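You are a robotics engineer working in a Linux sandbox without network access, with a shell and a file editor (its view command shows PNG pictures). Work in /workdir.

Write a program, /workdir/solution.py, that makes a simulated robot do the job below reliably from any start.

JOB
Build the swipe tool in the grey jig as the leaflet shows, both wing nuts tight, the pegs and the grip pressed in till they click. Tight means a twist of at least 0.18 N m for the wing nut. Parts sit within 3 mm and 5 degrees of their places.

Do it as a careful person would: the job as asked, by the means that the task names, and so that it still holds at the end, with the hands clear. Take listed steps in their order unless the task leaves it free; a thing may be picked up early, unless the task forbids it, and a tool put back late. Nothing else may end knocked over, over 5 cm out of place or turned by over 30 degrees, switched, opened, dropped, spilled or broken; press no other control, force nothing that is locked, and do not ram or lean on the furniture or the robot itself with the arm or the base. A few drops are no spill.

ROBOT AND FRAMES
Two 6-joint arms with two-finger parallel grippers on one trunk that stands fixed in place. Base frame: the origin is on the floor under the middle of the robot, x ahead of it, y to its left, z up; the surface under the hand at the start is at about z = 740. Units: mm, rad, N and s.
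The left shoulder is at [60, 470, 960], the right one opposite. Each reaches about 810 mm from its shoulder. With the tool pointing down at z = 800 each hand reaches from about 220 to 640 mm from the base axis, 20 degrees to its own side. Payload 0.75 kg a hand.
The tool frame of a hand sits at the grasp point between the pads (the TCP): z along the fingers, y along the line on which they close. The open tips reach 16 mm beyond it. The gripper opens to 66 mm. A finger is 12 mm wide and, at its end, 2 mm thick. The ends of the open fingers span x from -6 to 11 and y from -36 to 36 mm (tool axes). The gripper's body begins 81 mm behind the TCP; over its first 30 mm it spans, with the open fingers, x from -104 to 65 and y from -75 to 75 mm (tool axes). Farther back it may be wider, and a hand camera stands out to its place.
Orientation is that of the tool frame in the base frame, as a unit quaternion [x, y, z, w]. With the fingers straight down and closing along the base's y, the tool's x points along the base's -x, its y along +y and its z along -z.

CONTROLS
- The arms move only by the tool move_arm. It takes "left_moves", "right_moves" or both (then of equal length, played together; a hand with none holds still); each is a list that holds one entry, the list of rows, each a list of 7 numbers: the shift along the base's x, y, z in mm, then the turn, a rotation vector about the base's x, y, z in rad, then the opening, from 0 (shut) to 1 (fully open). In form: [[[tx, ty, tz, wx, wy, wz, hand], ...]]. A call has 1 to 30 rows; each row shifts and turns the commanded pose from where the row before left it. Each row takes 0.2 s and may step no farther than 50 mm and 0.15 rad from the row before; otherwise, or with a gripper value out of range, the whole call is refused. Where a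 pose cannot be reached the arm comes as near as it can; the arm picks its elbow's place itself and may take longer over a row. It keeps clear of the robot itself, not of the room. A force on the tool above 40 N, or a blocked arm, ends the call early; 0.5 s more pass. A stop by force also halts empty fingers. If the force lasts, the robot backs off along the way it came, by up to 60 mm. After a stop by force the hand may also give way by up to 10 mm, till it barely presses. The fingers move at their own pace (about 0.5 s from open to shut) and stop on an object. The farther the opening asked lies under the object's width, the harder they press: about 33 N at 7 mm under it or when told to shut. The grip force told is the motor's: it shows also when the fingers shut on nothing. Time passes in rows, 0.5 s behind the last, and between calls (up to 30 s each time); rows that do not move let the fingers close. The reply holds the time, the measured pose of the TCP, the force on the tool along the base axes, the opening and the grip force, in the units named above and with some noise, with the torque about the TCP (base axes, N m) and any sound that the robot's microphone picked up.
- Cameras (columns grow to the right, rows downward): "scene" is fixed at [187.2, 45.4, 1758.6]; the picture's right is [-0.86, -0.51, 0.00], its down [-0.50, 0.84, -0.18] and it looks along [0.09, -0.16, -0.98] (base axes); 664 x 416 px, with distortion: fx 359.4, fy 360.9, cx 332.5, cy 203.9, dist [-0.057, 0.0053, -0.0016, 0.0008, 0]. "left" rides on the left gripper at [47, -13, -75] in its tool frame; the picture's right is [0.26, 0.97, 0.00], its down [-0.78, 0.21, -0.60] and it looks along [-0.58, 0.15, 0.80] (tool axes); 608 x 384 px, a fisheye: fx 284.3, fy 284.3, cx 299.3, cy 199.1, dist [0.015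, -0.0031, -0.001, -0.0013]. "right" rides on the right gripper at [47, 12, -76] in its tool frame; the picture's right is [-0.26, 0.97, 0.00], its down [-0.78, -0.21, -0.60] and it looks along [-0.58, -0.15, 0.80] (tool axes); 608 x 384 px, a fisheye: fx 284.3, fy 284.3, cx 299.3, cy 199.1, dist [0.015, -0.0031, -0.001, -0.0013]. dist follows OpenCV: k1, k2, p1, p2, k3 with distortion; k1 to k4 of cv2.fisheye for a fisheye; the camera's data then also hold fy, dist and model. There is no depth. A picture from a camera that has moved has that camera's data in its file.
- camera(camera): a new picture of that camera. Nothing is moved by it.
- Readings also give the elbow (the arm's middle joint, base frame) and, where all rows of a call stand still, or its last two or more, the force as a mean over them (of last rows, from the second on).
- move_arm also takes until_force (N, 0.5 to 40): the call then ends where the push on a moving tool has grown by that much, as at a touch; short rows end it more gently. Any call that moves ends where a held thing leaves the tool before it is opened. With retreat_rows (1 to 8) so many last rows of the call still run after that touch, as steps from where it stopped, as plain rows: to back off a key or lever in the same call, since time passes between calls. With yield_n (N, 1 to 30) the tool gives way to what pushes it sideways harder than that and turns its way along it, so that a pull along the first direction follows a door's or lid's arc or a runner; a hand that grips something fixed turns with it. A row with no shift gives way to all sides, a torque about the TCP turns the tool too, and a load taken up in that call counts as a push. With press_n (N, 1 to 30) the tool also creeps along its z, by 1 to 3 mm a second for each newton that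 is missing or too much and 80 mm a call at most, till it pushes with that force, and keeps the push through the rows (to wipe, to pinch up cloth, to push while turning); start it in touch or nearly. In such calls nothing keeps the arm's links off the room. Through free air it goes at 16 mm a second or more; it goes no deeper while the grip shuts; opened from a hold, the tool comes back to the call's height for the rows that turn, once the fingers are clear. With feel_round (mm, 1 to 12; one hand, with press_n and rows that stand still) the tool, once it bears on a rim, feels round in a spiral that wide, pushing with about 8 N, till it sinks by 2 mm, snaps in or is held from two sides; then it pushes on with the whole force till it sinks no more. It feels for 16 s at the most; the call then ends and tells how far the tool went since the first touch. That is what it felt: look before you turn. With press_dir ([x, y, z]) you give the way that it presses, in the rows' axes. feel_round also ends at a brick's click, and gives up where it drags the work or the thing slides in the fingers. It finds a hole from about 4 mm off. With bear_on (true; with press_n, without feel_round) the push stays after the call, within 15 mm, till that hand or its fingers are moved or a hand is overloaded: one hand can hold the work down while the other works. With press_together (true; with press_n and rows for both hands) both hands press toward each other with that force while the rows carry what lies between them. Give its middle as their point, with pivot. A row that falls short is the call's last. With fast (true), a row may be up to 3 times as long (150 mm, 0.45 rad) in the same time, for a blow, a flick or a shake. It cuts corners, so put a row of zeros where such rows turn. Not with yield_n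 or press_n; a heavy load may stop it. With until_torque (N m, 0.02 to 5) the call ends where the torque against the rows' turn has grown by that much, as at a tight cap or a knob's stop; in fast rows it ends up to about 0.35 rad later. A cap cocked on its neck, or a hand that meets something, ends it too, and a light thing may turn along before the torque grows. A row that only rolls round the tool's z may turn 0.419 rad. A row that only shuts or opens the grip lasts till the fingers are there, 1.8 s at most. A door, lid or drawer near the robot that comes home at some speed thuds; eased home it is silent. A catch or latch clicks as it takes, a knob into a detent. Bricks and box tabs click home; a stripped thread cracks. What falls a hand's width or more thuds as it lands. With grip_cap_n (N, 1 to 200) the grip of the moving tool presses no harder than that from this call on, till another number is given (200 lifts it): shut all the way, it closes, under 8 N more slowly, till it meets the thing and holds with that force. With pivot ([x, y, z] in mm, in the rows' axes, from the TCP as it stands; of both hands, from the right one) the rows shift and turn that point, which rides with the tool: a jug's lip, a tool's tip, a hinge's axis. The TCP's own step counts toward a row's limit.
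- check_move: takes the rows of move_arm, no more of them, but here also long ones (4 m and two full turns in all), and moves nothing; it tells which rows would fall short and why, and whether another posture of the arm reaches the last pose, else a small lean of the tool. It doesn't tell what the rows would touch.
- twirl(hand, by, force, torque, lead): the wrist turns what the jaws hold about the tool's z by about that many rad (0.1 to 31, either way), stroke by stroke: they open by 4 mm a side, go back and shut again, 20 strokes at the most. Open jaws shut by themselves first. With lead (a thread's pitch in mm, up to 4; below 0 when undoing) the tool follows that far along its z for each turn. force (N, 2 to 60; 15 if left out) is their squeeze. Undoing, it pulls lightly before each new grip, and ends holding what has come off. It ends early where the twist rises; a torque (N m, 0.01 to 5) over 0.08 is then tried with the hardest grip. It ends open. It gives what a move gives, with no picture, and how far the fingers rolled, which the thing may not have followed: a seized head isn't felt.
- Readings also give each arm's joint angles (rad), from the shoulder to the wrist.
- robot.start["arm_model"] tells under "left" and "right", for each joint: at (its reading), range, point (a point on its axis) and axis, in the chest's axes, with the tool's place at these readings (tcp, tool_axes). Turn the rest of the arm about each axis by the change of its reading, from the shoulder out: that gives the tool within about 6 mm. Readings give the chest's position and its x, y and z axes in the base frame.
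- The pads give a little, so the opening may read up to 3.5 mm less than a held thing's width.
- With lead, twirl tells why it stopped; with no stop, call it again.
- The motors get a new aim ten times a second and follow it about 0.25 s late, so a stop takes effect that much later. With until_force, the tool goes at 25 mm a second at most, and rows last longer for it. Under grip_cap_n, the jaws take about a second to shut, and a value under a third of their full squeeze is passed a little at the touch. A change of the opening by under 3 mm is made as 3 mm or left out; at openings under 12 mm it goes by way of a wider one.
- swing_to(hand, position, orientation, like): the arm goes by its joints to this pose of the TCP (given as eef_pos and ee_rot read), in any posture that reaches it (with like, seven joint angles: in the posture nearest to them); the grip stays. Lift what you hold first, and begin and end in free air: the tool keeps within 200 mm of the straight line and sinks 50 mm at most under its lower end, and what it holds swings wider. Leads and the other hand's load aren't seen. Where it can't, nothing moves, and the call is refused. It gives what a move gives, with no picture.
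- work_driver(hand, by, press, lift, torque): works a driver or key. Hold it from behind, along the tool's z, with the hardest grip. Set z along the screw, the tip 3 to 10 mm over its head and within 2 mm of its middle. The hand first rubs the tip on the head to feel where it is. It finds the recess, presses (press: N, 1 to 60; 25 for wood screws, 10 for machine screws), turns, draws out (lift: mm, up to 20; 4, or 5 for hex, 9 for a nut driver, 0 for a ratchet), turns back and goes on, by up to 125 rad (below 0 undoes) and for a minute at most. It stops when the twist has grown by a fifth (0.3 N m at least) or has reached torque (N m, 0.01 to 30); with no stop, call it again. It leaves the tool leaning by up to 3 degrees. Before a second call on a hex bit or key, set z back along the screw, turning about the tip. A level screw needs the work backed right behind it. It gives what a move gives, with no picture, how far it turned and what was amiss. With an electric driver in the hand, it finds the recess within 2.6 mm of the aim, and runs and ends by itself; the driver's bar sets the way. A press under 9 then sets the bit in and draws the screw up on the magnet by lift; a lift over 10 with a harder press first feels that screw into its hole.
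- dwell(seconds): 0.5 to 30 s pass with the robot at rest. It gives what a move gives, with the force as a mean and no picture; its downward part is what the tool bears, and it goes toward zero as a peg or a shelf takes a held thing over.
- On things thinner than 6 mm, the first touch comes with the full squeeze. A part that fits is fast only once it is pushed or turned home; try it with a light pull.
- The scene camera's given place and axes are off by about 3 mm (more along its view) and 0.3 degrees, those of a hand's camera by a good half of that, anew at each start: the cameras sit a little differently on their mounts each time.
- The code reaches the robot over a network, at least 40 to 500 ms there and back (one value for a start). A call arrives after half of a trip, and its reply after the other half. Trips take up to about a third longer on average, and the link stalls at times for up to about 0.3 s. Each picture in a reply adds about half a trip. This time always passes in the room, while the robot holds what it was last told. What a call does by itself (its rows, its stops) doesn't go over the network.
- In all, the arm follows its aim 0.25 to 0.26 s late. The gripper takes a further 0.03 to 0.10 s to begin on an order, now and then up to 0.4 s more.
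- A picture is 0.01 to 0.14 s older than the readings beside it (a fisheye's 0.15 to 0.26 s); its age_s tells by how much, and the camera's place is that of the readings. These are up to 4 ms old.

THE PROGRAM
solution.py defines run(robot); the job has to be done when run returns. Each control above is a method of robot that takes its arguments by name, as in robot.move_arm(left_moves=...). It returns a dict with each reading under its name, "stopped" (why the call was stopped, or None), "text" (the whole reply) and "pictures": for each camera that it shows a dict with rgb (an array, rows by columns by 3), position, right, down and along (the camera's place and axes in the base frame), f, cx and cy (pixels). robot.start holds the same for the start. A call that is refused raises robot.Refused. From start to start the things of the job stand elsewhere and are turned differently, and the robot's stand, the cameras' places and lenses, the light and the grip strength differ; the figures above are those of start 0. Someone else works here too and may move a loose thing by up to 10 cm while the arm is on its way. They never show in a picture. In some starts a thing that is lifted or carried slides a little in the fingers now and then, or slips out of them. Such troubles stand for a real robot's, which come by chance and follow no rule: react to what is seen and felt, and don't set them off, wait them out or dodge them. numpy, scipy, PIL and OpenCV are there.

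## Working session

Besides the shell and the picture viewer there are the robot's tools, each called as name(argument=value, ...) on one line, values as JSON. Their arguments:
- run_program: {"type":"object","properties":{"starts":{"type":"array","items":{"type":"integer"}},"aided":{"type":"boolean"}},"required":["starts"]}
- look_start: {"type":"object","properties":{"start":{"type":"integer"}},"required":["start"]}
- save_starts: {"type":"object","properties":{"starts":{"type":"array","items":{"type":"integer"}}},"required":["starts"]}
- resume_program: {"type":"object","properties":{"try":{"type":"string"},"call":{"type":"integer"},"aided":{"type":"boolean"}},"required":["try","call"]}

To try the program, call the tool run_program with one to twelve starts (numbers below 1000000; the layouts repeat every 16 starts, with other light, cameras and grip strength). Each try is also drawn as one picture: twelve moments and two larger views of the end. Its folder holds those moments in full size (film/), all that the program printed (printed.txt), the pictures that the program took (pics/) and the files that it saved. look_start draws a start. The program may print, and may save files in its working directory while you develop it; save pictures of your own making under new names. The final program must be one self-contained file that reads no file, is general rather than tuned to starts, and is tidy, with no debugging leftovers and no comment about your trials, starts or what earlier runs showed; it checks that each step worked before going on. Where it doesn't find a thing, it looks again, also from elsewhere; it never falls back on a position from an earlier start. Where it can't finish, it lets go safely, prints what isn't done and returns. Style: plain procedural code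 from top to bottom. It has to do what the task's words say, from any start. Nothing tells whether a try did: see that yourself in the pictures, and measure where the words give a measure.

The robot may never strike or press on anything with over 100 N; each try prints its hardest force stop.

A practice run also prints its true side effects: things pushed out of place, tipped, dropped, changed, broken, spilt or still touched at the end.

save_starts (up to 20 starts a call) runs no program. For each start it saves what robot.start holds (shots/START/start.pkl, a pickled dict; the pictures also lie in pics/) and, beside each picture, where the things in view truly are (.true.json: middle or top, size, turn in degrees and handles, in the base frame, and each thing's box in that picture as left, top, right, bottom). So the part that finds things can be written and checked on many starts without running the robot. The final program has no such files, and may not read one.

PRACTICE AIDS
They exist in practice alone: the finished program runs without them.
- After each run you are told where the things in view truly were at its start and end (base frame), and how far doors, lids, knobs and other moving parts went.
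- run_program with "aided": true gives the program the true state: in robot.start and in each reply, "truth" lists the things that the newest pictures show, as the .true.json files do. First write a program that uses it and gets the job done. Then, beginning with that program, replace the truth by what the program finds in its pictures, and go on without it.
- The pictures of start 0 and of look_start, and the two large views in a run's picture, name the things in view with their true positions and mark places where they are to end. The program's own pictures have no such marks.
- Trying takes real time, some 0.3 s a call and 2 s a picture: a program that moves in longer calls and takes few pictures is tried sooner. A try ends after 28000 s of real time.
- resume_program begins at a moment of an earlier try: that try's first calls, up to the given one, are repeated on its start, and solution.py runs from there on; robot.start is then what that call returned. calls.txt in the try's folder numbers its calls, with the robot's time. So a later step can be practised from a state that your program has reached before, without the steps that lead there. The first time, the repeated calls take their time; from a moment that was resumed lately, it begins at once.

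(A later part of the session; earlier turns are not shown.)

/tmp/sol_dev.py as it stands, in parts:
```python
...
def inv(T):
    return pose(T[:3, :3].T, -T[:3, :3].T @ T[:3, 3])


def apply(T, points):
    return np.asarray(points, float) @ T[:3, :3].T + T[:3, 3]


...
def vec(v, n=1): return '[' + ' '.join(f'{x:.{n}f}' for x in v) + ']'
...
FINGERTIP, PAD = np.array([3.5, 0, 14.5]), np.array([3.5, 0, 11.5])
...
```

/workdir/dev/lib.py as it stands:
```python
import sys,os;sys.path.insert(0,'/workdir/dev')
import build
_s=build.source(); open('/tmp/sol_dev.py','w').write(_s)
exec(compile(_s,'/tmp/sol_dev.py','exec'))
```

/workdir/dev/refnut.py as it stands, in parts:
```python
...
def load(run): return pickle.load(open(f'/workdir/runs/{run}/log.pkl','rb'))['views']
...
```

View /tmp/m.png

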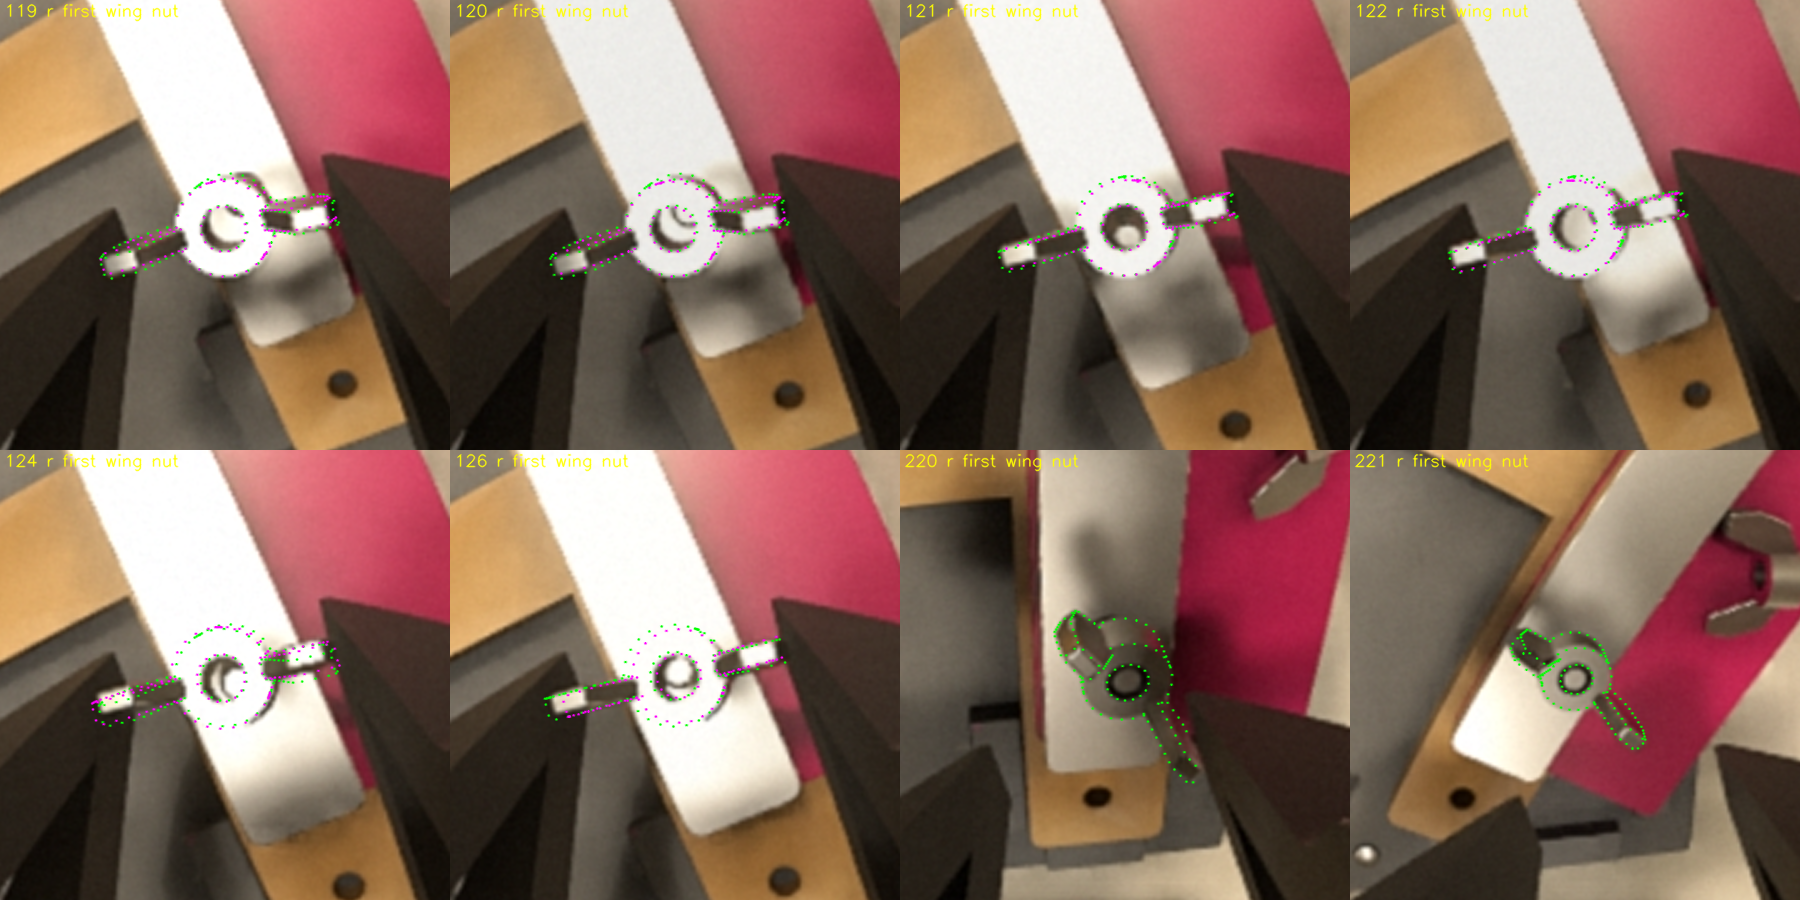

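```bash
cd /workdir/dev && cat > tr.py <<'E'
import sys,glob
exec(open('/workdir/dev/lib.py').read())
L=pickle.load(open(sorted(glob.glob('/workdir/runs/'+sys.argv[1]+'*'),key=len)[0]+'/log.pkl','rb'))
tr=L['trace']
for rng in sys.argv[2:]:
    v,a,b=map(int,rng.split(':')); c=L['views'][v]['call']; P=L['views'][v]['paddle']
    for k in range(c+a,c+b):
        t=tr[k]; r=t['reply']; n=t['arm']
        print(k,len(t['rows']),'pad',vec(apply(inv(P)@t['tool'],PAD)),'q',vec(t['reading'],1),'aim-',vec(1e3*(t['aim']-t['reading']),0),'dr',vec(1e3*t['droop'][:3],0),'pl',vec(1e3*(t['play']*t['way'])[:3],0),'F',vec(r[n+'_wrist_force'],0),r[n+'_width'],(r['stopped'] or '')[:9])
    print()
E
python3 tr.py 029_start41 120:-2:9 220:-17:0 | tr -s ' '
```

```text
240 5 pad [-0.2 -33.8 44.9] q [0.7 1.0 0.9 0.3 1.0 2.3] aim- [-4 18 -8 4 6 -6] dr [2 -40 15] pl [2 8 2] F [3 2 3] 30.9 
241 5 pad [-0.6 -35.7 38.0] q [0.7 1.1 0.9 0.3 1.0 2.3] aim- [-2 16 -5 -3 -2 4] dr [2 -40 15] pl [2 8 2] F [3 1 4] 30.9 
242 5 pad [0.6 -36.3 35.1] q [0.7 1.1 0.9 0.3 1.0 2.3] aim- [-1 19 -4 -1 -3 1] dr [2 -40 15] pl [2 8 2] F [3 2 3] 30.9 
243 5 pad [0.6 -36.3 33.8] q [0.7 1.1 0.9 0.3 1.0 2.3] aim- [-1 19 -4 1 -2 2] dr [2 -40 15] pl [2 8 2] F [1 0 4] 30.9 
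244 5 pad [0.3 -34.9 33.8] q [0.7 1.1 0.9 0.3 1.0 2.3] aim- [-2 18 -2 -1 -1 -1] dr [2 -40 15] pl [2 8 2] F [2 3 3] 30.9 
245 5 pad [0.4 -36.7 33.0] q [0.7 1.1 0.9 0.3 1.0 2.3] aim- [-2 18 -3 7 -3 -4] dr [2 -40 15] pl [2 8 2] F [3 2 4] 30.9 
246 5 pad [-0.7 -35.8 30.7] q [0.7 1.1 0.9 0.3 1.0 2.3] aim- [-1 15 -6 -2 1 3] dr [2 -40 15] pl [2 8 2] F [-5 -4 2] 30.9 
247 5 pad [-0.8 -35.3 33.0] q [0.7 1.1 0.9 0.3 1.0 2.3] aim- [-4 16 -2 4 -5 -9] dr [2 -40 15] pl [2 8 2] F [-6 -4 3] 30.9 
248 5 pad [0.5 -34.8 34.3] q [0.7 1.1 0.9 0.3 1.0 2.3] aim- [-4 16 4 8 -7 -10] dr [2 -40 15] pl [2 8 2] F [2 2 4] 30.9 
249 5 pad [1.2 -35.6 32.4] q [0.7 1.1 0.9 0.3 1.0 2.3] aim- [-1 10 11 1 -11 1] dr [2 -40 15] pl [2 8 2] F [2 2 4] 30.9 
250 2 pad [1.5 -34.6 30.9] q [0.7 1.1 0.9 0.3 1.0 2.2] aim- [-1 8 7 -4 -0 3] dr [2 -40 15] pl [2 8 2] F [1 1 7] 30.9 

486 3 pad [5.2 -35.0 45.0] q [0.6 1.2 0.5 0.4 1.3 -1.4] aim- [5 -17 27 -18 -22 -1] dr [5 -22 32] pl [-1 9 7] F [-8 -6 2] 45.9 
487 7 pad [3.7 -35.9 47.5] q [0.7 1.3 0.3 0.2 1.5 -0.8] aim- [3 -9 0 -10 4 9] dr [5 -22 32] pl [1 9 -7] F [-14 -11 1] 45.9 
488 5 pad [3.5 -36.3 39.5] q [0.7 1.3 0.3 0.2 1.5 -0.8] aim- [3 -7 13 -4 -7 -3] dr [7 -30 32] pl [1 9 7] F [-6 -5 3] 45.9 
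489 5 pad [0.5 -35.5 36.9] q [0.7 1.3 0.3 0.2 1.5 -0.8] aim- [-1 -13 17 2 -13 -8] dr [7 -30 32] pl [1 9 7] F [-18 -16 1] 45.9 
490 5 pad [2.4 -36.2 41.6] q [0.7 1.3 0.3 0.2 1.5 -0.8] aim- [1 2 -1 2 -3 -5] dr [7 -30 32] pl [1 9 7] F [-1 -1 3] 45.9 
491 4 pad [0.5 -34.9 24.2] q [0.7 1.3 0.4 0.2 1.4 -0.8] aim- [-3 -11 -33 0 42 1] dr [7 -30 32] pl [1 9 7] F [1 -0 4] 45.9 
492 5 pad [1.3 -35.0 23.9] q [0.7 1.3 0.4 0.2 1.4 -0.8] aim- [-1 -14 -30 -2 42 9] dr [7 -30 32] pl [1 9 7] F [-5 -5 4] 12.2 
493 4 pad [1.9 -35.2 23.8] q [0.7 1.2 0.6 0.2 1.2 -0.4] aim- [0 7 -9 1 12 10] dr [7 -30 32] pl [1 -9 7] F [18 14 0] 12.2 
494 4 pad [2.0 -35.7 24.4] q [0.7 1.1 0.7 0.2 1.1 -0.1] aim- [0 17 -29 2 32 10] dr [7 -30 32] pl [1 -9 7] F [8 6 -3] 12.2 
495 4 pad [2.0 -36.4 24.0] q [0.7 1.1 0.8 0.1 1.0 0.3] aim- [-1 13 -22 8 25 8] dr [7 -30 32] pl [1 -9 7] F [16 14 -2] 12.2 
496 4 pad [0.7 -36.8 23.3] q [0.8 1.1 0.8 -0.0 1.0 0.7] aim- [-3 13 -24 14 23 0] dr [7 -30 32] pl [1 -9 7] F [16 14 -2] 12.2 
497 4 pad [0.1 -37.5 24.6] q [0.8 1.1 0.8 -0.1 1.1 1.2] aim- [-6 16 -25 23 17 -2] dr [7 -30 32] pl [1 9 -7] F [-12 -12 1] 12.2 
498 4 pad [0.0 -37.6 24.6] q [0.8 1.2 0.7 -0.2 1.2 1.5] aim- [-8 7 -8 26 -2 -2] dr [7 -30 32] pl [1 9 -7] F [-2 -2 2] 12.2 
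499 4 pad [-0.1 -37.6 24.5] q [0.8 1.2 0.6 -0.2 1.3 1.9] aim- [-6 -1 8 20 -16 8] dr [7 -30 32] pl [1 9 -7] F [-14 -17 2] 12.2 
500 4 pad [-0.2 -37.3 23.6] q [0.8 1.3 0.4 -0.2 1.5 2.1] aim- [-7 -21 43 19 -39 14] dr [7 -30 32] pl [1 9 -7] F [2 3 2] 12.2 
501 3 pad [-0.0 -37.1 23.5] q [0.8 1.3 0.4 -0.2 1.5 2.1] aim- [-7 -19 40 19 -35 13] dr [7 -30 32] pl [1 9 -7] F [2 4 -0] 29.2 
502 3 pad [-6.9 -40.7 36.7] q [0.8 1.3 0.4 -0.2 1.5 2.1] aim- [-7 -41 44 13 -42 5] dr [7 -30 32] pl [1 -9 7] F [6 7 -6] 29.2 
```

```bash
cd /workdir/dev && python3 tr.py 029_start41 221:-20:0 | tr -s ' ' | cut -c1-130
```

```text
502 3 pad [-6.9 -40.7 36.7] q [0.8 1.3 0.4 -0.2 1.5 2.1] aim- [-7 -41 44 13 -42 5] dr [7 -30 32] pl [1 -9 7] F [6 7 -6] 29.2 
503 3 pad [-7.4 -41.0 35.6] q [0.8 1.3 0.4 -0.2 1.5 2.1] aim- [-7 -42 41 13 -41 5] dr [7 -30 32] pl [1 -9 7] F [-9 -10 -1] 45.2 
504 30 pad [7.0 -33.3 52.7] q [0.7 1.4 0.2 0.2 1.5 -0.7] aim- [1 -30 63 -2 -25 -7] dr [7 -30 32] pl [-1 9 -7] F [-17 -15 0] 45.2 
505 1 pad [7.1 -33.2 52.8] q [0.7 1.4 0.2 0.2 1.5 -0.7] aim- [1 -32 67 -2 -27 -8] dr [7 -30 32] pl [-1 9 -7] F [-15 -13 1] 45.2 
506 5 pad [6.4 -33.1 56.7] q [0.7 1.3 0.3 0.2 1.5 -0.8] aim- [0 26 7 3 -4 -1] dr [8 -59 32] pl [1 9 7] F [3 2 4] 45.2 
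507 5 pad [2.9 -36.4 43.1] q [0.7 1.3 0.3 0.2 1.5 -0.8] aim- [2 19 10 3 -7 -1] dr [8 -59 32] pl [1 9 7] F [3 2 3] 45.2 
508 5 pad [2.7 -34.1 47.1] q [0.7 1.3 0.3 0.2 1.5 -0.8] aim- [-1 31 -1 4 3 -3] dr [8 -59 32] pl [1 9 7] F [3 1 4] 45.2 
509 5 pad [3.2 -33.9 46.7] q [0.7 1.3 0.3 0.2 1.5 -0.8] aim- [-1 16 29 5 -13 -7] dr [8 -59 32] pl [1 9 7] F [2 2 4] 45.2 
510 4 pad [-1.0 -35.1 23.0] q [0.7 1.3 0.4 0.2 1.4 -0.8] aim- [-5 25 -69 3 72 10] dr [8 -59 32] pl [1 9 7] F [-1 -1 4] 45.2 
511 5 pad [0.3 -36.3 22.5] q [0.7 1.3 0.4 0.2 1.4 -0.8] aim- [-1 21 -64 1 69 16] dr [8 -59 32] pl [1 9 7] F [5 4 6] 12.2 
512 4 pad [2.7 -36.0 27.3] q [0.7 1.2 0.6 0.2 1.2 -0.4] aim- [1 14 -9 6 7 9] dr [8 -59 32] pl [1 -9 7] F [23 18 -7] 11.9 
513 4 pad [1.6 -36.1 27.1] q [0.7 1.1 0.7 0.2 1.1 -0.1] aim- [0 22 -27 4 22 13] dr [8 -59 32] pl [1 -9 7] F [21 16 -7] 11.9 
514 4 pad [1.1 -36.2 27.3] q [0.7 1.1 0.8 0.1 1.0 0.3] aim- [-3 24 -31 13 27 16] dr [8 -59 32] pl [1 -9 7] F [19 17 -8] 11.9 
515 4 pad [0.6 -36.2 27.6] q [0.8 1.1 0.8 -0.0 1.0 0.7] aim- [-5 24 -30 19 23 11] dr [8 -59 32] pl [1 -9 7] F [18 16 -9] 12.2 
516 4 pad [1.7 -35.3 38.4] q [0.8 1.1 0.8 -0.1 1.1 1.2] aim- [-7 36 -18 23 1 -1] dr [8 -59 32] pl [1 9 -7] F [-13 -14 -0] 11.9 
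517 4 pad [2.2 -35.2 38.8] q [0.8 1.1 0.7 -0.2 1.1 1.5] aim- [-6 39 -23 22 8 4] dr [8 -59 32] pl [1 9 -7] F [-14 -15 0] 11.9 
518 4 pad [1.1 -32.7 37.8] q [0.8 1.2 0.5 -0.2 1.3 1.9] aim- [-9 16 20 15 -25 15] dr [8 -59 32] pl [1 9 -7] F [-17 -17 -0] 11.9 
519 4 pad [1.8 -32.8 37.4] q [0.8 1.3 0.4 -0.2 1.5 2.1] aim- [-9 3 44 19 -37 15] dr [8 -59 32] pl [1 9 -7] F [-6 -8 1] 11.9 
520 3 pad [1.8 -32.8 37.5] q [0.8 1.3 0.4 -0.2 1.5 2.1] aim- [-9 3 44 19 -37 15] dr [8 -59 32] pl [1 9 -7] F [-4 -6 -1] 28.9 
521 3 pad [-1.7 -33.5 70.4] q [0.8 1.3 0.3 -0.3 1.5 2.1] aim- [-6 -8 44 16 -42 11] dr [8 -59 32] pl [1 -9 7] F [-1 -1 -5] 28.9 
```

```bash
cd /workdir/dev; wc -l src/*.py; cat src/00_head.py src/10_math.py src/20_arm.py
```

```text
   26 src/00_head.py
   79 src/10_math.py
  219 src/20_arm.py
  172 src/30_cam.py
   28 src/35_shapes.py
   58 src/36_parts.py
   29 src/37_hand.py
  109 src/40_calib.py
   77 src/42_search.py
   70 src/45_find.py
  103 src/50_move.py
   68 src/55_survey.py
   99 src/60_grasp.py
   32 src/61_seats.py
  108 src/62_stock.py
   62 src/64_locate.py
  104 src/65_plan.py
  106 src/70_carry.py
   57 src/75_insert.py
  107 src/80_nut.py
   80 src/90_main.py
 1793 total
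"""Builds the swipe tool in its jig: sheet, rubber strip, clamp bar, wing nuts, pegs, grip.

The jig serves as a calibration target: every hand-camera picture of it refines the arms' joint
offsets, so that all poses here are true poses in the base frame (mm, rad). Parts are located by
fitting their edges to the pictures.
"""
import cv2
import numpy as np
from scipy.spatial import ConvexHull
from scipy.spatial.transform import Rotation

X, Y, Z = np.eye(3)
DOWN = np.diag([-1.0, 1.0, -1.0])
TABLE = 740.0


class Record:
    def __init__(self, **fields):
        vars(self).update(fields)


class Failed(Exception):
    """A step did not work."""


world = Record(dice=np.random.default_rng(0))
# ---------------------------------------------------------------- poses

def rot(vector):
    return cv2.Rodrigues(np.asarray(vector, float))[0]


def turn(axis, degrees):
    return rot(np.asarray(axis, float) * np.radians(degrees))


def pose(rotation=np.eye(3), position=(0, 0, 0)):
    T = np.eye(4)
    T[:3, :3], T[:3, 3] = rotation, position
    return T


def shift(x, y, z):
    return pose(position=(x, y, z))


def raised(T, height):
    return shift(0, 0, height) @ T


def spin(axis, degrees):
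    return pose(turn(axis, degrees))


def inv(T):
    return pose(T[:3, :3].T, -T[:3, :3].T @ T[:3, 3])


def apply(T, points):
    return np.asarray(points, float) @ T[:3, :3].T + T[:3, 3]


def unit(v):
    return v / (np.sqrt(np.einsum("...i,...i", v, v))[..., None] + 1e-12)


def gap(A, B):
    """Shift and rotation vector that lead from pose B to pose A."""
    return np.r_[A[:3, 3] - B[:3, 3], Rotation.from_matrix(A[:3, :3] @ B[:3, :3].T).as_rotvec()]


def small(twist):
    """Pose of a shift and rotation vector, or a stack of such."""
    T = np.zeros(twist.shape[:-1] + (4, 4))
    T[..., :3, :3] = Rotation.from_rotvec(twist[..., 3:].reshape(-1, 3)).as_matrix().reshape(T[..., :3, :3].shape)
    T[..., :3, 3], T[..., 3, 3] = twist[..., :3], 1
    return T


def blend(A, B, share):
    d = gap(B, A) * share
    return pose(rot(d[3:]) @ A[:3, :3], A[:3, 3] + d[:3])


def adjoint(T):
    """Carries a twist from the frame T to the frame that T is given in."""
    R = T[:3, :3]
    return np.block([[R, np.cross(T[:3, 3], R.T).T], [np.zeros((3, 3)), R]])


def facing(heading, lean=0.0, roll=0.0):
    """Tool pointing down, its tip leaning towards the heading (camera side low), all in degrees."""
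    return turn(Z, heading) @ turn(Y, -lean) @ turn(X, roll) @ DOWN


def bearing(v):
    return np.degrees(np.arctan2(v[1], v[0]))


def angle(a, b):
    return np.degrees(np.arccos(np.clip(unit(a) @ unit(b), -1, 1)))


def wrap(degrees, period=360):
    return (degrees + period / 2) % period - period / 2
# ---------------------------------------------------------------- arms

JOINT_AXES = (2, 1, 1, 2, 1, 2)
JOINT_LOW = np.array([-2.8, -1.3, 0.34, -2.85, 0.22, -2.9])
JOINT_HIGH = np.array([2.8, 1.4, 2.6, 2.85, 2.1, 2.9])
JOINT_NOISE = np.array([1.8, 1.8, 3, 6, 4, 7]) * 1e-3
BACK_OFF = np.array([8, 26, 20, 22, 18, 22]) * 1e-3
BIAS_LIMIT = np.array([8, 8, 10, 0.04, 0.04, 0.04])
JOINT_STIFFNESS = np.array([200, 280, 260, 90, 90, 10]) * 1e3
FULL_OPEN = 66.0
FINGERTIP, PAD = np.array([3.5, 0, 14.5]), np.array([3.5, 0, 11.5])


def chain(arm, angles):
    """Nominal tool pose, and the twist of each joint, for the given joint angles."""
    R, point, twists = np.eye(3), arm.shoulder, np.zeros((6, 6))
    for i, length in enumerate((0, arm.upper, arm.fore, 0, 0, arm.hand)):
        a = R[:, JOINT_AXES[i]]
        twists[:, i] = (point[1] * a[2] - point[2] * a[1], point[2] * a[0] - point[0] * a[2],
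                        point[0] * a[1] - point[1] * a[0], *a)
        R = rot(a * angles[i]) @ R
        point = point + length * R[:, 2]
    return pose(R, point), twists


def nominal_pose(arm, angles):
    return chain(arm, angles)[0]


def nominal_angles(arm, T):
    """Elbow-up joint angles for one nominal tool pose or a stack of them."""
    d = T[..., :3, 3] - arm.hand * T[..., :3, 2] - arm.shoulder
    a0, out = np.arctan2(d[..., 1], d[..., 0]), np.hypot(d[..., 0], d[..., 1])
    cosine = (out ** 2 + d[..., 2] ** 2 - arm.upper ** 2 - arm.fore ** 2) / (2 * arm.upper * arm.fore)
    a2 = np.arccos(np.clip(cosine, -1, 1))
    a1 = np.arctan2(out, d[..., 2]) - np.arctan2(arm.fore * np.sin(a2), arm.upper + arm.fore * np.cos(a2))
    c0, s0, c, s = np.cos(a0), np.sin(a0), np.cos(a1 + a2), np.sin(a1 + a2)
    back = np.stack([c0 * c, s0 * c, -s, -s0, c0, 0 * c, c0 * s, s0 * s, c], -1)
    M = back.reshape(a0.shape + (3, 3)) @ T[..., :3, :3]
    return np.stack([a0, a1, a2, np.arctan2(M[..., 1, 2], M[..., 0, 2]),
                     np.arccos(np.clip(M[..., 2, 2], -1, 1)), np.arctan2(M[..., 2, 1], -M[..., 2, 0])], -1)


def footing(arm):
    """How the whole arm truly stands, against its nominal place."""
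    return shift(*arm.shoulder) @ small(world.state[arm.states[18:]]) @ shift(*-arm.shoulder)


def tool_at(arm, angles):
    return footing(arm) @ nominal_pose(arm, angles)


def angles_for(arm, T):
    return nominal_angles(arm, inv(footing(arm)) @ T)


def slack(arm, angles):
    """Distance of true joint angles from the nearest limit; negative where a pose is out of reach."""
    angles = angles - world.state[arm.states[:6]]
    return (np.minimum(angles - JOINT_LOW, JOINT_HIGH - angles) * (1, 2, 1, 1, 1, 1)).min(-1)


def reach(arm, tools):
    return slack(arm, angles_for(arm, tools))


def read_pose(name, reply):
    return pose(Rotation.from_quat(reply[name + "_ee_rot"]).as_matrix(), reply[name + "_eef_pos"])


def make_arm(name, index, start):
    model = start["arm_model"][name]
    chest = pose(np.array(start["chest axes"]).T, start["chest position"])
    shoulder, elbow, wrist, tcp = apply(chest, model["point"] + [model["tcp"]])[[1, 3, 5, 7]]
    arm = Record(name=name, shoulder=shoulder, upper=np.linalg.norm(elbow - shoulder),
                 fore=np.linalg.norm(wrist - elbow), hand=np.linalg.norm(tcp - wrist),
                 side=np.sign(shoulder[1]), states=24 * index + np.arange(24), held=None, parked=False,
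                 oriented=False)
    reading = pose(Rotation.from_matrix(chest[:3, :3] @ np.transpose(model["tool_axes"])).as_matrix(), tcp)
    arm.mount = inv(reading) @ camera_pose(start["pictures"][name])
    arm.reading = arm.aim = arm.last_look = nominal_angles(arm, reading)
    arm.width = arm.opening = FULL_OPEN
    arm.way, arm.bias, arm.landings = np.zeros(6), np.zeros(6), 0
    arm.droop = np.array([0, -0.018, 0, 0, 0, 0])
    arm.play = np.array([2.7, 11, 8.3, 2.5, 4.5, 2]) * 1e-3
    arm.doubt = np.tile(np.diag([0.005, 0.0012]) ** 2, (6, 1, 1))
    arm.command = nominal_pose(arm, arm.reading + arm.droop)
    return arm


def offsets(arm, reading):
    """True minus read joint angles; the local part fades away from where it was last seen."""
    state = world.state[arm.states]
    return state[:6] + state[12:18] * np.exp(-np.linalg.norm(reading - arm.last_look) / LOCAL_RANGE)


def true_angles(arm):
    return arm.reading + offsets(arm, arm.reading)


def tool(arm):
    return tool_at(arm, true_angles(arm))


def note(reply):
    for arm in world.arms:
        arm.reading = nominal_angles(arm, read_pose(arm.name, reply))
        arm.width = reply[arm.name + "_width"]
    world.reply = reply


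def restart(arm, lead):
    """The robot has given up its commanded pose; goes on from where the arm is."""
    arm.aim, arm.way = arm.reading, np.zeros(6)
    arm.command = nominal_pose(arm, arm.reading + lead)
    arm.doubt[:, 0, 0] += 0.01 ** 2


def send(arm, commands, **options):
    """Plays commanded poses, one to a row, at the arm's present opening; returns the replies' text."""
    rows = []
    for T in commands:
        step = gap(T, arm.command)
        parts = int(np.ceil(max(np.linalg.norm(step[:3]) / 48, np.linalg.norm(step[3:]) / 0.14, 1)))
        step = np.r_[(step[:3] / parts).round(1), (step[3:] / parts).round(4)]
        rows += [[*map(float, step), float(np.clip(arm.opening / FULL_OPEN, 0, 1))]] * parts
        arm.command = pose(rot(parts * step[3:]) @ arm.command[:3, :3], arm.command[:3, 3] + parts * step[:3])
    heard = ""
    for first in range(0, len(rows), 30):
        reply = world.robot.move_arm(**{arm.name + "_moves": [rows[first:first + 30]]}, **options)
        note(reply)
        heard += reply["text"]
        trace(arm, rows[first:first + 30], reply)  # DBG
        if reply["stopped"]:
            restart(arm, 0)
            raise Failed(reply["stopped"].split(";")[0])
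    return heard


def learn_play(arm, before):
    """Each joint trails its command by droop + way * play; both are tracked from the readings."""
    lag, travel = arm.aim + arm.droop + arm.way * arm.play - arm.reading, arm.reading - before
    arm.doubt += np.linalg.norm(travel) * np.diag([0.003, 0.0003]) ** 2
    for j in np.flatnonzero((travel * arm.way > 0.015) & (abs(arm.aim - arm.reading) < 0.04)):
        h = np.array([1, arm.way[j]])
        miss = lag[j] - h @ (arm.droop[j], arm.play[j])
        gain = arm.doubt[j] @ h / (h @ arm.doubt[j] @ h + JOINT_NOISE[j] ** 2)
        arm.droop[j] += gain[0] * miss
        arm.play[j] = np.clip(arm.play[j] + gain[1] * miss, 0.001, 0.03)
        arm.doubt[j] -= np.outer(gain, h @ arm.doubt[j])


def drive(arm, path, learn=True):
    """Follows true joint angles, leading each joint by its play in the way that it turns."""
    before, commands = arm.reading, []
    arm.aim, arm.way = arm.reading, np.zeros(6)
    for angles in path:
        step = angles - offsets(arm, angles - world.state[arm.states[:6]]) - arm.aim
        step[abs(step) < 3e-4] = 0
        arm.aim, arm.way = arm.aim + step, np.where(step == 0, arm.way, np.sign(step))
        commands.append(nominal_pose(arm, arm.aim + arm.droop + arm.way * arm.play))
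    send(arm, commands + commands[-1:])
    if np.linalg.norm(gap(nominal_pose(arm, arm.aim), nominal_pose(arm, arm.reading)) * (1, 1, 1, 100, 100, 100)) > 35:
        restart(arm, arm.droop)
    elif learn:
        learn_play(arm, before)


def line(arm, A, B, step=25.0):
    """Joint angles along the straight way between two tool poses."""
    d = gap(B, A)
    rows = int(np.ceil(max(np.linalg.norm(d[:3]), 250 * np.linalg.norm(d[3:]), 1e-3) / step))
    return angles_for(arm, np.array([blend(A, B, (k + 1) / rows) for k in range(rows)]))


def sweep(a, b):
    """Joint angles along the straight way between two postures."""
    rows = int(np.ceil(max((abs(b - a) * [600, 600, 500, 250, 300, 250]).max(), 1) / 28))
    return a + np.outer(np.arange(1, rows + 1) / rows, b - a)


def jacobian(arm, point):
    """Shift of a point and turn of the tool per joint angle."""
    twists = adjoint(footing(arm)) @ chain(arm, true_angles(arm))[1]
    return np.vstack([twists[:3] + np.cross(twists[3:].T, point).T, twists[3:]])


def land(arm, T, point=PAD, tolerance=0.5, tries=8):
    """Comes down to T along one short way, so that the joints' play repeats and can be aimed off."""
    back = angles_for(arm, raised(T, 14)) - angles_for(arm, T)
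    back = np.where(back < 0, -1, 1) * np.maximum(abs(back), BACK_OFF)
    target = T @ shift(*point)
    for attempt in range(tries):
        aim = pose(rot(arm.bias[3:]) @ T[:3, :3], target[:3, 3] + arm.bias[:3]) @ shift(*-point)
        drive(arm, angles_for(arm, aim) + np.outer((1, 1, 0.45, 0), back), learn=False)
        miss = gap(target, tool(arm) @ shift(*point))
        arm.bias = np.clip(arm.bias + miss / (1.15 + 0.6 * min(arm.landings, 3)), -BIAS_LIMIT, BIAS_LIMIT)
        arm.landings += 1
        error = np.linalg.norm(miss * (1, 1, 0.3, 15, 15, 25))
        if error < tolerance * (1 + 0.08 * attempt):
            break
    if np.linalg.norm(miss[:3]) > 10:
        restart(arm, arm.droop)
        raise Failed(f"the {arm.name} arm falls short")
    return error


def sink(arm, depth, step=6.0, up=Z):
    """Lowers the command straight down from a landing."""
    rows = int(abs(depth) / step) + 1
    send(arm, [shift(*-up * depth * min(k / rows, 1)) @ arm.command for k in range(1, rows + 2)])


def set_fingers(arm, opening, force=200, rows=3):
    opening = min(opening, FULL_OPEN)
    if opening != arm.opening:
        arm.opening = opening
        send(arm, [arm.command] * rows, grip_cap_n=force)
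    return arm.width
```

```bash
cd /workdir/dev; cat src/30_cam.py src/35_shapes.py src/36_parts.py src/37_hand.py
```

```text
# ---------------------------------------------------------------- cameras and edge fitting

def camera_pose(picture):
    U, _, V = np.linalg.svd(np.c_[picture["right"], picture["down"], picture["along"]])
    return pose(U @ V, picture["position"])


def fisheye(view, x, y, z):
    """Column and row of points given in the camera's frame."""
    fx, fy, cx, cy, k1, k2, k3, k4 = view.lens
    r = np.sqrt(x * x + y * y) + 1e-9
    t = np.arctan2(r, z)
    s = np.minimum(t * t, 2.2)
    scale = t * (1 + s * (k1 + s * (k2 + s * (k3 + s * k4)))) / r
    return cx + fx * scale * x, cy + fy * scale * y


def project(view, points):
    return np.stack(fisheye(view, points[..., 0], points[..., 1], points[..., 2]), -1)


def pixels(view, points):
    return project(view, apply(inv(view.pose), points))


def in_frame(view, uv, border=4):
    (rows, columns, _), (f, _, cx, cy), u, v = view.rgb.shape, view.lens[:4], uv[..., 0], uv[..., 1]
    inside = (u > border) & (v > border) & (u < columns - 1 - border) & (v < rows - 1 - border)
    return inside & ((u - cx) ** 2 + (v - cy) ** 2 < (1.02 * f) ** 2)


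def sample(image, uv):
    uv = uv.astype(np.float32)
    return cv2.remap(image, uv[..., 0], uv[..., 1], cv2.INTER_CUBIC, borderMode=cv2.BORDER_REPLICATE)


def edge(a, b, out, faces=(Z, Z), sharp=True, step=3.0, radius=0.0, key=(0, 0, 0)):
    """Samples of a straight edge: place, tangent, outward side, both face normals, sharpness, rounding,
    and the colour in which the inner side outshines the outer (zero if unknown)."""
    a, b = np.array(a, float), np.array(b, float)
    count = max(1, round(np.linalg.norm(b - a) / step))
    points = a + np.outer((np.arange(count) + 0.5) / count, b - a)
    return np.c_[points, np.tile(np.r_[unit(b - a), out, faces[0], faces[1], sharp, radius, key], (count, 1))]


def circle(centre, radius, count=24):
    a = (np.arange(count) + 0.5) * 2 * np.pi / count
    return np.add(centre, radius * np.c_[np.cos(a), np.sin(a), 0 * a])


def hole(centre, radius, key=(0, 0, 0), face=Z):
    rim = circle(centre, radius * 1.02, 16)
    return np.vstack([edge(a, b, unit(centre - (a + b) / 2), (face, face), key=key)
                      for a, b in zip(rim, np.roll(rim, 1, 0))])


def box(x, y, z):
    return np.array([(a, b, c) for a in x for b in y for c in z], float)


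def post(x, y, radius, low, high):
    return np.vstack([circle((x, y, low), radius), circle((x, y, high), radius)])


def hull_edges(points, step=1.5, crease=180, radius=0.0, key=(0, 0, 0)):
    """Edge samples of a convex solid; those bent by more than crease degrees show from the front too."""
    hull, found = ConvexHull(points), []
    for i, corners in enumerate(hull.simplices):
        for k, j in enumerate(hull.neighbors[i]):
            faces = hull.equations[i, :3], hull.equations[j, :3]
            bend = angle(*faces)
            if i < j and bend > 1:
                a, b = points[np.delete(corners, k)]
                found.append(edge(a, b, unit(faces[0] + faces[1]), faces, bend > crease, step, radius, key))
    return np.vstack(found)


def make_shape(solids, edges=None):
    """A rigid shape made of convex solids."""
    planes = [np.unique(ConvexHull(points).equations.round(5), axis=0) for points in solids]
    boxes = [((points.max(0) + points.min(0)) / 2, np.ptp(points, axis=0) / 2) for points in solids]
    return Record(solids=solids, planes=planes, boxes=boxes, edges=edges)


def hidden(points, eye, shape, T, margin):
    """Which points the shape at pose T, grown by the margin, hides from the eye."""
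    back = inv(T)
    points, eye = apply(back, points), apply(back, eye)
    result = np.zeros(len(points), bool)
    for planes in shape.planes:
        height = planes[:, :3] @ points.T + planes[:, 3:] - margin
        rate = planes[:, :3] @ (eye - points).T
        crossing = -height / np.where(rate == 0, 1e-9, rate)
        result |= (crossing * (rate < 0)).max(0, initial=0) < np.where(rate < 0, 1, crossing).min(0, initial=1)
    return result


def outlining(E, eyes):
    """Which edge samples show as edges from an eye, or several, given in the shape's frame."""
    first, second = [eyes @ faces.T > (E[:, :3] * faces).sum(1) for faces in (E[:, 9:12], E[:, 12:15])]
    return (first != second) | (first & (E[:, 15] > 0))


def visible_edges(view, shape, T):
    eye = view.pose[:3, 3]
    E = shape.edges[outlining(shape.edges, apply(inv(T), eye))]
    points = apply(T, E[:, :3])
    shown = in_frame(view, pixels(view, points)) & ~hidden(points, eye, shape, T, -0.05)
    for other, place, margin in view.covers:
        if other is not shape:
            shown[shown] = ~hidden(points[shown], eye, other, place, margin)
    return E[shown]


def edge_geometry(view, T, E):
    """Pixel, outward image normal and derivative by the shape's own twist for each edge sample."""
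    relative = inv(view.pose) @ T
    points = apply(relative, E[:, :3])
    uv = project(view, points)
    D = np.stack([(project(view, points + 0.01 * axis) - uv) / 0.01 for axis in relative[:3, :3].T], -1)
    tangent = unit(np.einsum("nij,nj->ni", D, E[:, 3:6]))
    normal = np.c_[-tangent[:, 1], tangent[:, 0]]
    slope = np.einsum("ni,nij->nj", normal, D)
    side = np.where((slope * E[:, 6:9]).sum(1) < 0, -1, 1)[:, None]
    uv = uv + normal * side * E[:, 16:17] * np.linalg.norm(slope, axis=1, keepdims=True)
    return uv, normal * side, np.c_[slope, np.cross(E[:, :3], slope)] * side


def find_edges(view, key, uv, normal, spread):
    """Offset and strength of the likeliest image edge along each normal."""
    steps = np.arange(-np.ceil(3 * spread) - 2, np.ceil(3 * spread) + 2.1, 0.5)
    along = normal[:, None, ::-1] * (-0.8, 0.8)
    probe = uv[:, None] + steps[:, None] * normal[:, None]
    colours = sum(sample(view.rgb, probe + k * along) for k in (-1, 0, 1)) / 3
    light = colours ** 2 / (2 * colours.mean((1, 2), keepdims=True) + 20)
    fall, steps = light[:, :-2] - light[:, 2:], steps[1:-1]
    fall = np.where(key.any(1)[:, None], np.einsum("nsc,nc->ns", fall, key), np.sqrt((fall ** 2).mean(2)))
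    peaks = np.zeros_like(fall)
    peaks[:, 1:-1] = fall[:, 1:-1] * ((fall[:, 1:-1] >= fall[:, :-2]) & (fall[:, 1:-1] > fall[:, 2:]))
    merit = np.sqrt(peaks.clip(0)) * np.exp(-0.5 * (steps / (1.7 * spread)) ** 2)
    best, each = merit.argmax(1).clip(1, len(steps) - 2), np.arange(len(uv))
    a, b, c = fall[each, best - 1], fall[each, best], fall[each, best + 1]
    offset = steps[best] + 0.5 * np.clip(0.5 * (a - c) / np.minimum(a - 2 * b + c, -1e-6), -1, 1)
    return offset, np.where(merit.max(1) > 0, b, 0)


def fit(views, shape, guess, covariance, faint=10.0):
    """Fits the shape's edges to the views, held to the guess by its covariance (own-frame twist)."""
    T, stiffness, spread = guess, np.linalg.inv(covariance), None
    result = Record(pose=guess, information=np.zeros((6, 6)), count=0, share=0.0)
    for _ in range(10):
        seen = [(view, visible_edges(view, shape, T)) for view in views]
        seen = [(view, *edge_geometry(view, T, E), E[:, 17:]) for view, E in seen if len(E) > 3]
        if not seen:
            break
        J = np.vstack([item[3] for item in seen])
        if spread is None:
            spread = np.clip(np.sqrt(((J @ covariance) * J).sum(1).mean()), 1.0, 9.0)
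        offset, strength = np.hstack([find_edges(view, key, uv, n, spread) for view, uv, n, _, key in seen])
        drift, step = gap(inv(guess) @ T, np.eye(4)), np.zeros(6)
        for _ in range(5):
            miss = offset - J @ step
            weight = np.clip(strength / faint, 0, 1) ** 2 / (1 + (miss / (0.8 * spread)) ** 2) ** 2
            weighted = J.T * weight / (1.2 * spread) ** 2
            step = np.linalg.solve(weighted @ J + stiffness, weighted @ offset - stiffness @ drift)
        T = T @ small(step)
        good = (abs(offset - J @ step) < 0.9) & (strength > 0.4 * faint)
        result = Record(pose=T, information=weighted @ J, count=good.sum(), share=good.mean())
        if spread <= 0.6:
            break
        spread = max(0.6, 0.68 * spread)
    return result
# ---------------------------------------------------------------- shapes

STUD, PEG_HOLE, GRIP_HOLES = 36.0, 82.0, (-58.0, -122.0)
STUD_TOP, PLATE_TOP, JIG_FOOT = 24.5, -9.0, -21.0


def paddle_shape():
    edges = [edge((15, -91, 0), (15, 91, 0), X), edge((-150, -8, 0), (-150, 8, 0), -X)]
    for s in (-1, 1):
        edges += [edge((-15, 16 * s, 0), (-15, 91 * s, 0), -X), edge((-11, 95 * s, 0), (11, 95 * s, 0), s * Y),
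                  edge((-143, 14 * s, 0), (-17, 14 * s, 0), s * Y), hole((0, PEG_HOLE * s, -0.85), 3.35)]
    edges += [hole((x, 0, -0.85), 3.35) for x in GRIP_HOLES]
    solids = [box((-15, 15), (-95, 95), (-8, -1)), box((-150, -15), (-14, 14), (-8, -1))]
    edges = np.vstack(edges)
    edges[:, 17] = 1
    return make_shape(solids + [post(0, STUD * s, 3.5, 0, STUD_TOP) for s in (-1, 1)], edges)


def jig_shape():
    solids = [box((-168.25, 33.25), (-110.3, 110.3), (JIG_FOOT, -10.9))]
    edges = hull_edges(solids[0], 5, radius=1.75, key=(-0.4, -0.4, -0.2))
    for s in (-1, 1):
        solids += [box((-27, -15), (60 * s, 90 * s), (-8, 0)), box((-14, 14), (95 * s, 105 * s), (-8, 0)),
                   box((-145, -125), (14 * s, 24 * s), (-8, 0))]
    return make_shape(solids, edges[edges[:, 2] > -11])


PADDLE, JIG = paddle_shape(), jig_shape()
def rounded(x, y, z, corner):
    """Points of a slab with rounded upright corners."""
    centres = box((x[0] + corner, x[1] - corner), (y[0] + corner, y[1] - corner), z)
    return np.vstack([circle(centre, corner * 1.01, 16) for centre in centres])


def strip_shape(x, thickness, key, crease=180):
    """Origin: on the underside, midway between the holes; the length runs along y."""
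    edges = [hull_edges(rounded(x, (-65, 65), (0, thickness), 3), 2.5, crease, key=key)]
    edges += [hole((0, STUD * s, thickness), 3.45) for s in (-1, 1)]
    return make_shape([box((x[0] + 0.9, x[1] - 0.9), (-64.1, 64.1), (0, thickness))], np.vstack(edges))


def nut_shape():
    """Origin: middle of the underside; the wings stand along y."""
    profile = ((5.5, 1.4), (13.6, 5.5), (16, 12.3), (15.1, 18), (10.1, 18), (5.5, 8.1))
    solids = [np.array([(x, y * s, z) for y, z in profile for x in (-1.4, 1.4)]) for s in (-1, 1)]
    solids.append(post(0, 0, 6.85, 0, 8.1))
    edges = [hull_edges(points, crease=70) for points in solids]
    edges += [hole((0, 0, 8.1), 3.2, (1, 0, 0)), hole((0, 0, 0), 3.2, (1, 0, 0), -Z)]
    return make_shape(solids, np.vstack(edges))


def peg_shape():
    """Origin: where the pin leaves the body; the pin points down."""
    solids = [np.vstack([post(0, 0, 7, 0, 21.5), circle((0, 0, 23.3), 6.25), circle((0, 0, 24.05), 4.4)]),
              np.vstack([post(0, 0, 2.9, -6.5, 0), circle((0, 0, -7.6), 1.9)])]
    return make_shape(solids, np.vstack([hull_edges(points, crease=70) for points in solids]))


def grip_shape():
    """Origin: middle of the underside; the length runs along x."""
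    body = np.vstack([rounded((inset - 48, 48 - inset), (inset - 13, 13 - inset), (z, 14 - z), 4 - inset)
                      for z, inset in ((-0.1, 3), (1.1, 1.1), (3, 0))])
    solids = [body, post(-32, 0, 2.7, -8, 0), post(32, 0, 2.7, -8, 0)]
    return make_shape(solids, np.vstack([hull_edges(points, 2, key=(-1.5, 0.75, 0.75)) for points in solids]))


SHEET = strip_shape((-12, 44), 2, (1, -1.2, 0.2))
RUBBER = strip_shape((-10, 10), 3, (-1, 0, 0))
BAR = strip_shape((-11, 11), 6, (0, 0, 0), 70)
NUT, PEG, GRIP = nut_shape(), peg_shape(), grip_shape()


def furniture_shape(solids, unseen=()):
    return make_shape([*solids, *unseen], np.vstack([hull_edges(points, 4, 60) for points in solids]))


def leaflet_shape():
    """Origin: middle of the board's foot; the room behind the board counts as filled."""
    edges = [edge((0, -210, 2), (0, 210, 2), -X, (-X, -X), step=4)]
    edges += [edge((0, y, 0), (0, y, 200), np.sign(y) * Y, (-X, -X), step=4) for y in (-210, 210)]
    return make_shape([box((0.5, 400), (-209.5, 209.5), (0, 335))], np.vstack(edges))


LEAFLET = leaflet_shape()
BLOCK = furniture_shape([box((-90, 90), (-62, 62), (0, 14))], [post(*p, 2.5, 14, 21) for p in box((-60, 60), (-33, 33), (0,))[:, :2]])
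REST = furniture_shape([box((-60, 60), (-82, 82), (0, 4))] + [box((43 * s, 53 * s), (-82, 82), (4, 20)) for s in (-1, 1)])
FINGER_SECTIONS = np.array([(-58, -28, 30, 6, 29), (-43, -28, 30, 5, 29), (-35, -22, 22, 4.5, 26),
                            (-20, -16, 18, 3.3, 20.5), (0, -7, 13, 1.8, 10), (14.6, -1.5, 8.5, 0.6, 2)])


def finger_section(z, across=2):
    """Points round one finger at the depth z; y counts outwards from the opening."""
    x0, x1, y0, y1 = [np.interp(z, FINGER_SECTIONS[:, 0], column) for column in FINGER_SECTIONS.T[1:]]
    return box(np.linspace(x0, x1, across), (y0, y1), (z,))


FINGER = make_shape([np.vstack([finger_section(z) for z in depths]) for depths in ((14.6, 0, -20, -35), (-35, -43, -58))])
FINGER_POINTS = np.vstack([finger_section(z, 3) for z in (14.6, 11, 7, 3, -2, -8, -14, -20, -28, -36, -45, -58)])
BODY_POINTS = np.vstack([box((-22, 22), np.linspace(-75, 75, 7), (-75, -110)), box((40, 63), (-26, 0, 26), (-72, -105)),
                         box((-104, -80, -55), (-27, 27), (-100, -140)), circle((0, 0, -150), 45, 8),
                         circle((0, 0, -200), 50, 8), circle((0, 0, -245), 40, 8)])


def finger_poses(T, width):
    return [T @ np.diag([1.0, s, 1, 1]) @ shift(0, width / 2, 0) for s in (1, -1)]


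def finger_covers(view):
    return [(FINGER, T, 1.2) for T in finger_poses(view.tool, view.width)]


def covers(view):
    """Everything known that can hide something in a view."""
    things = [(thing.shape, where(thing), 1) for thing in world.parts + world.furniture if thing.shape is not BACKDROP]
    return finger_covers(view) + [(PADDLE, paddle_pose(), 1), (JIG, jig_pose(), 0)] + things
```

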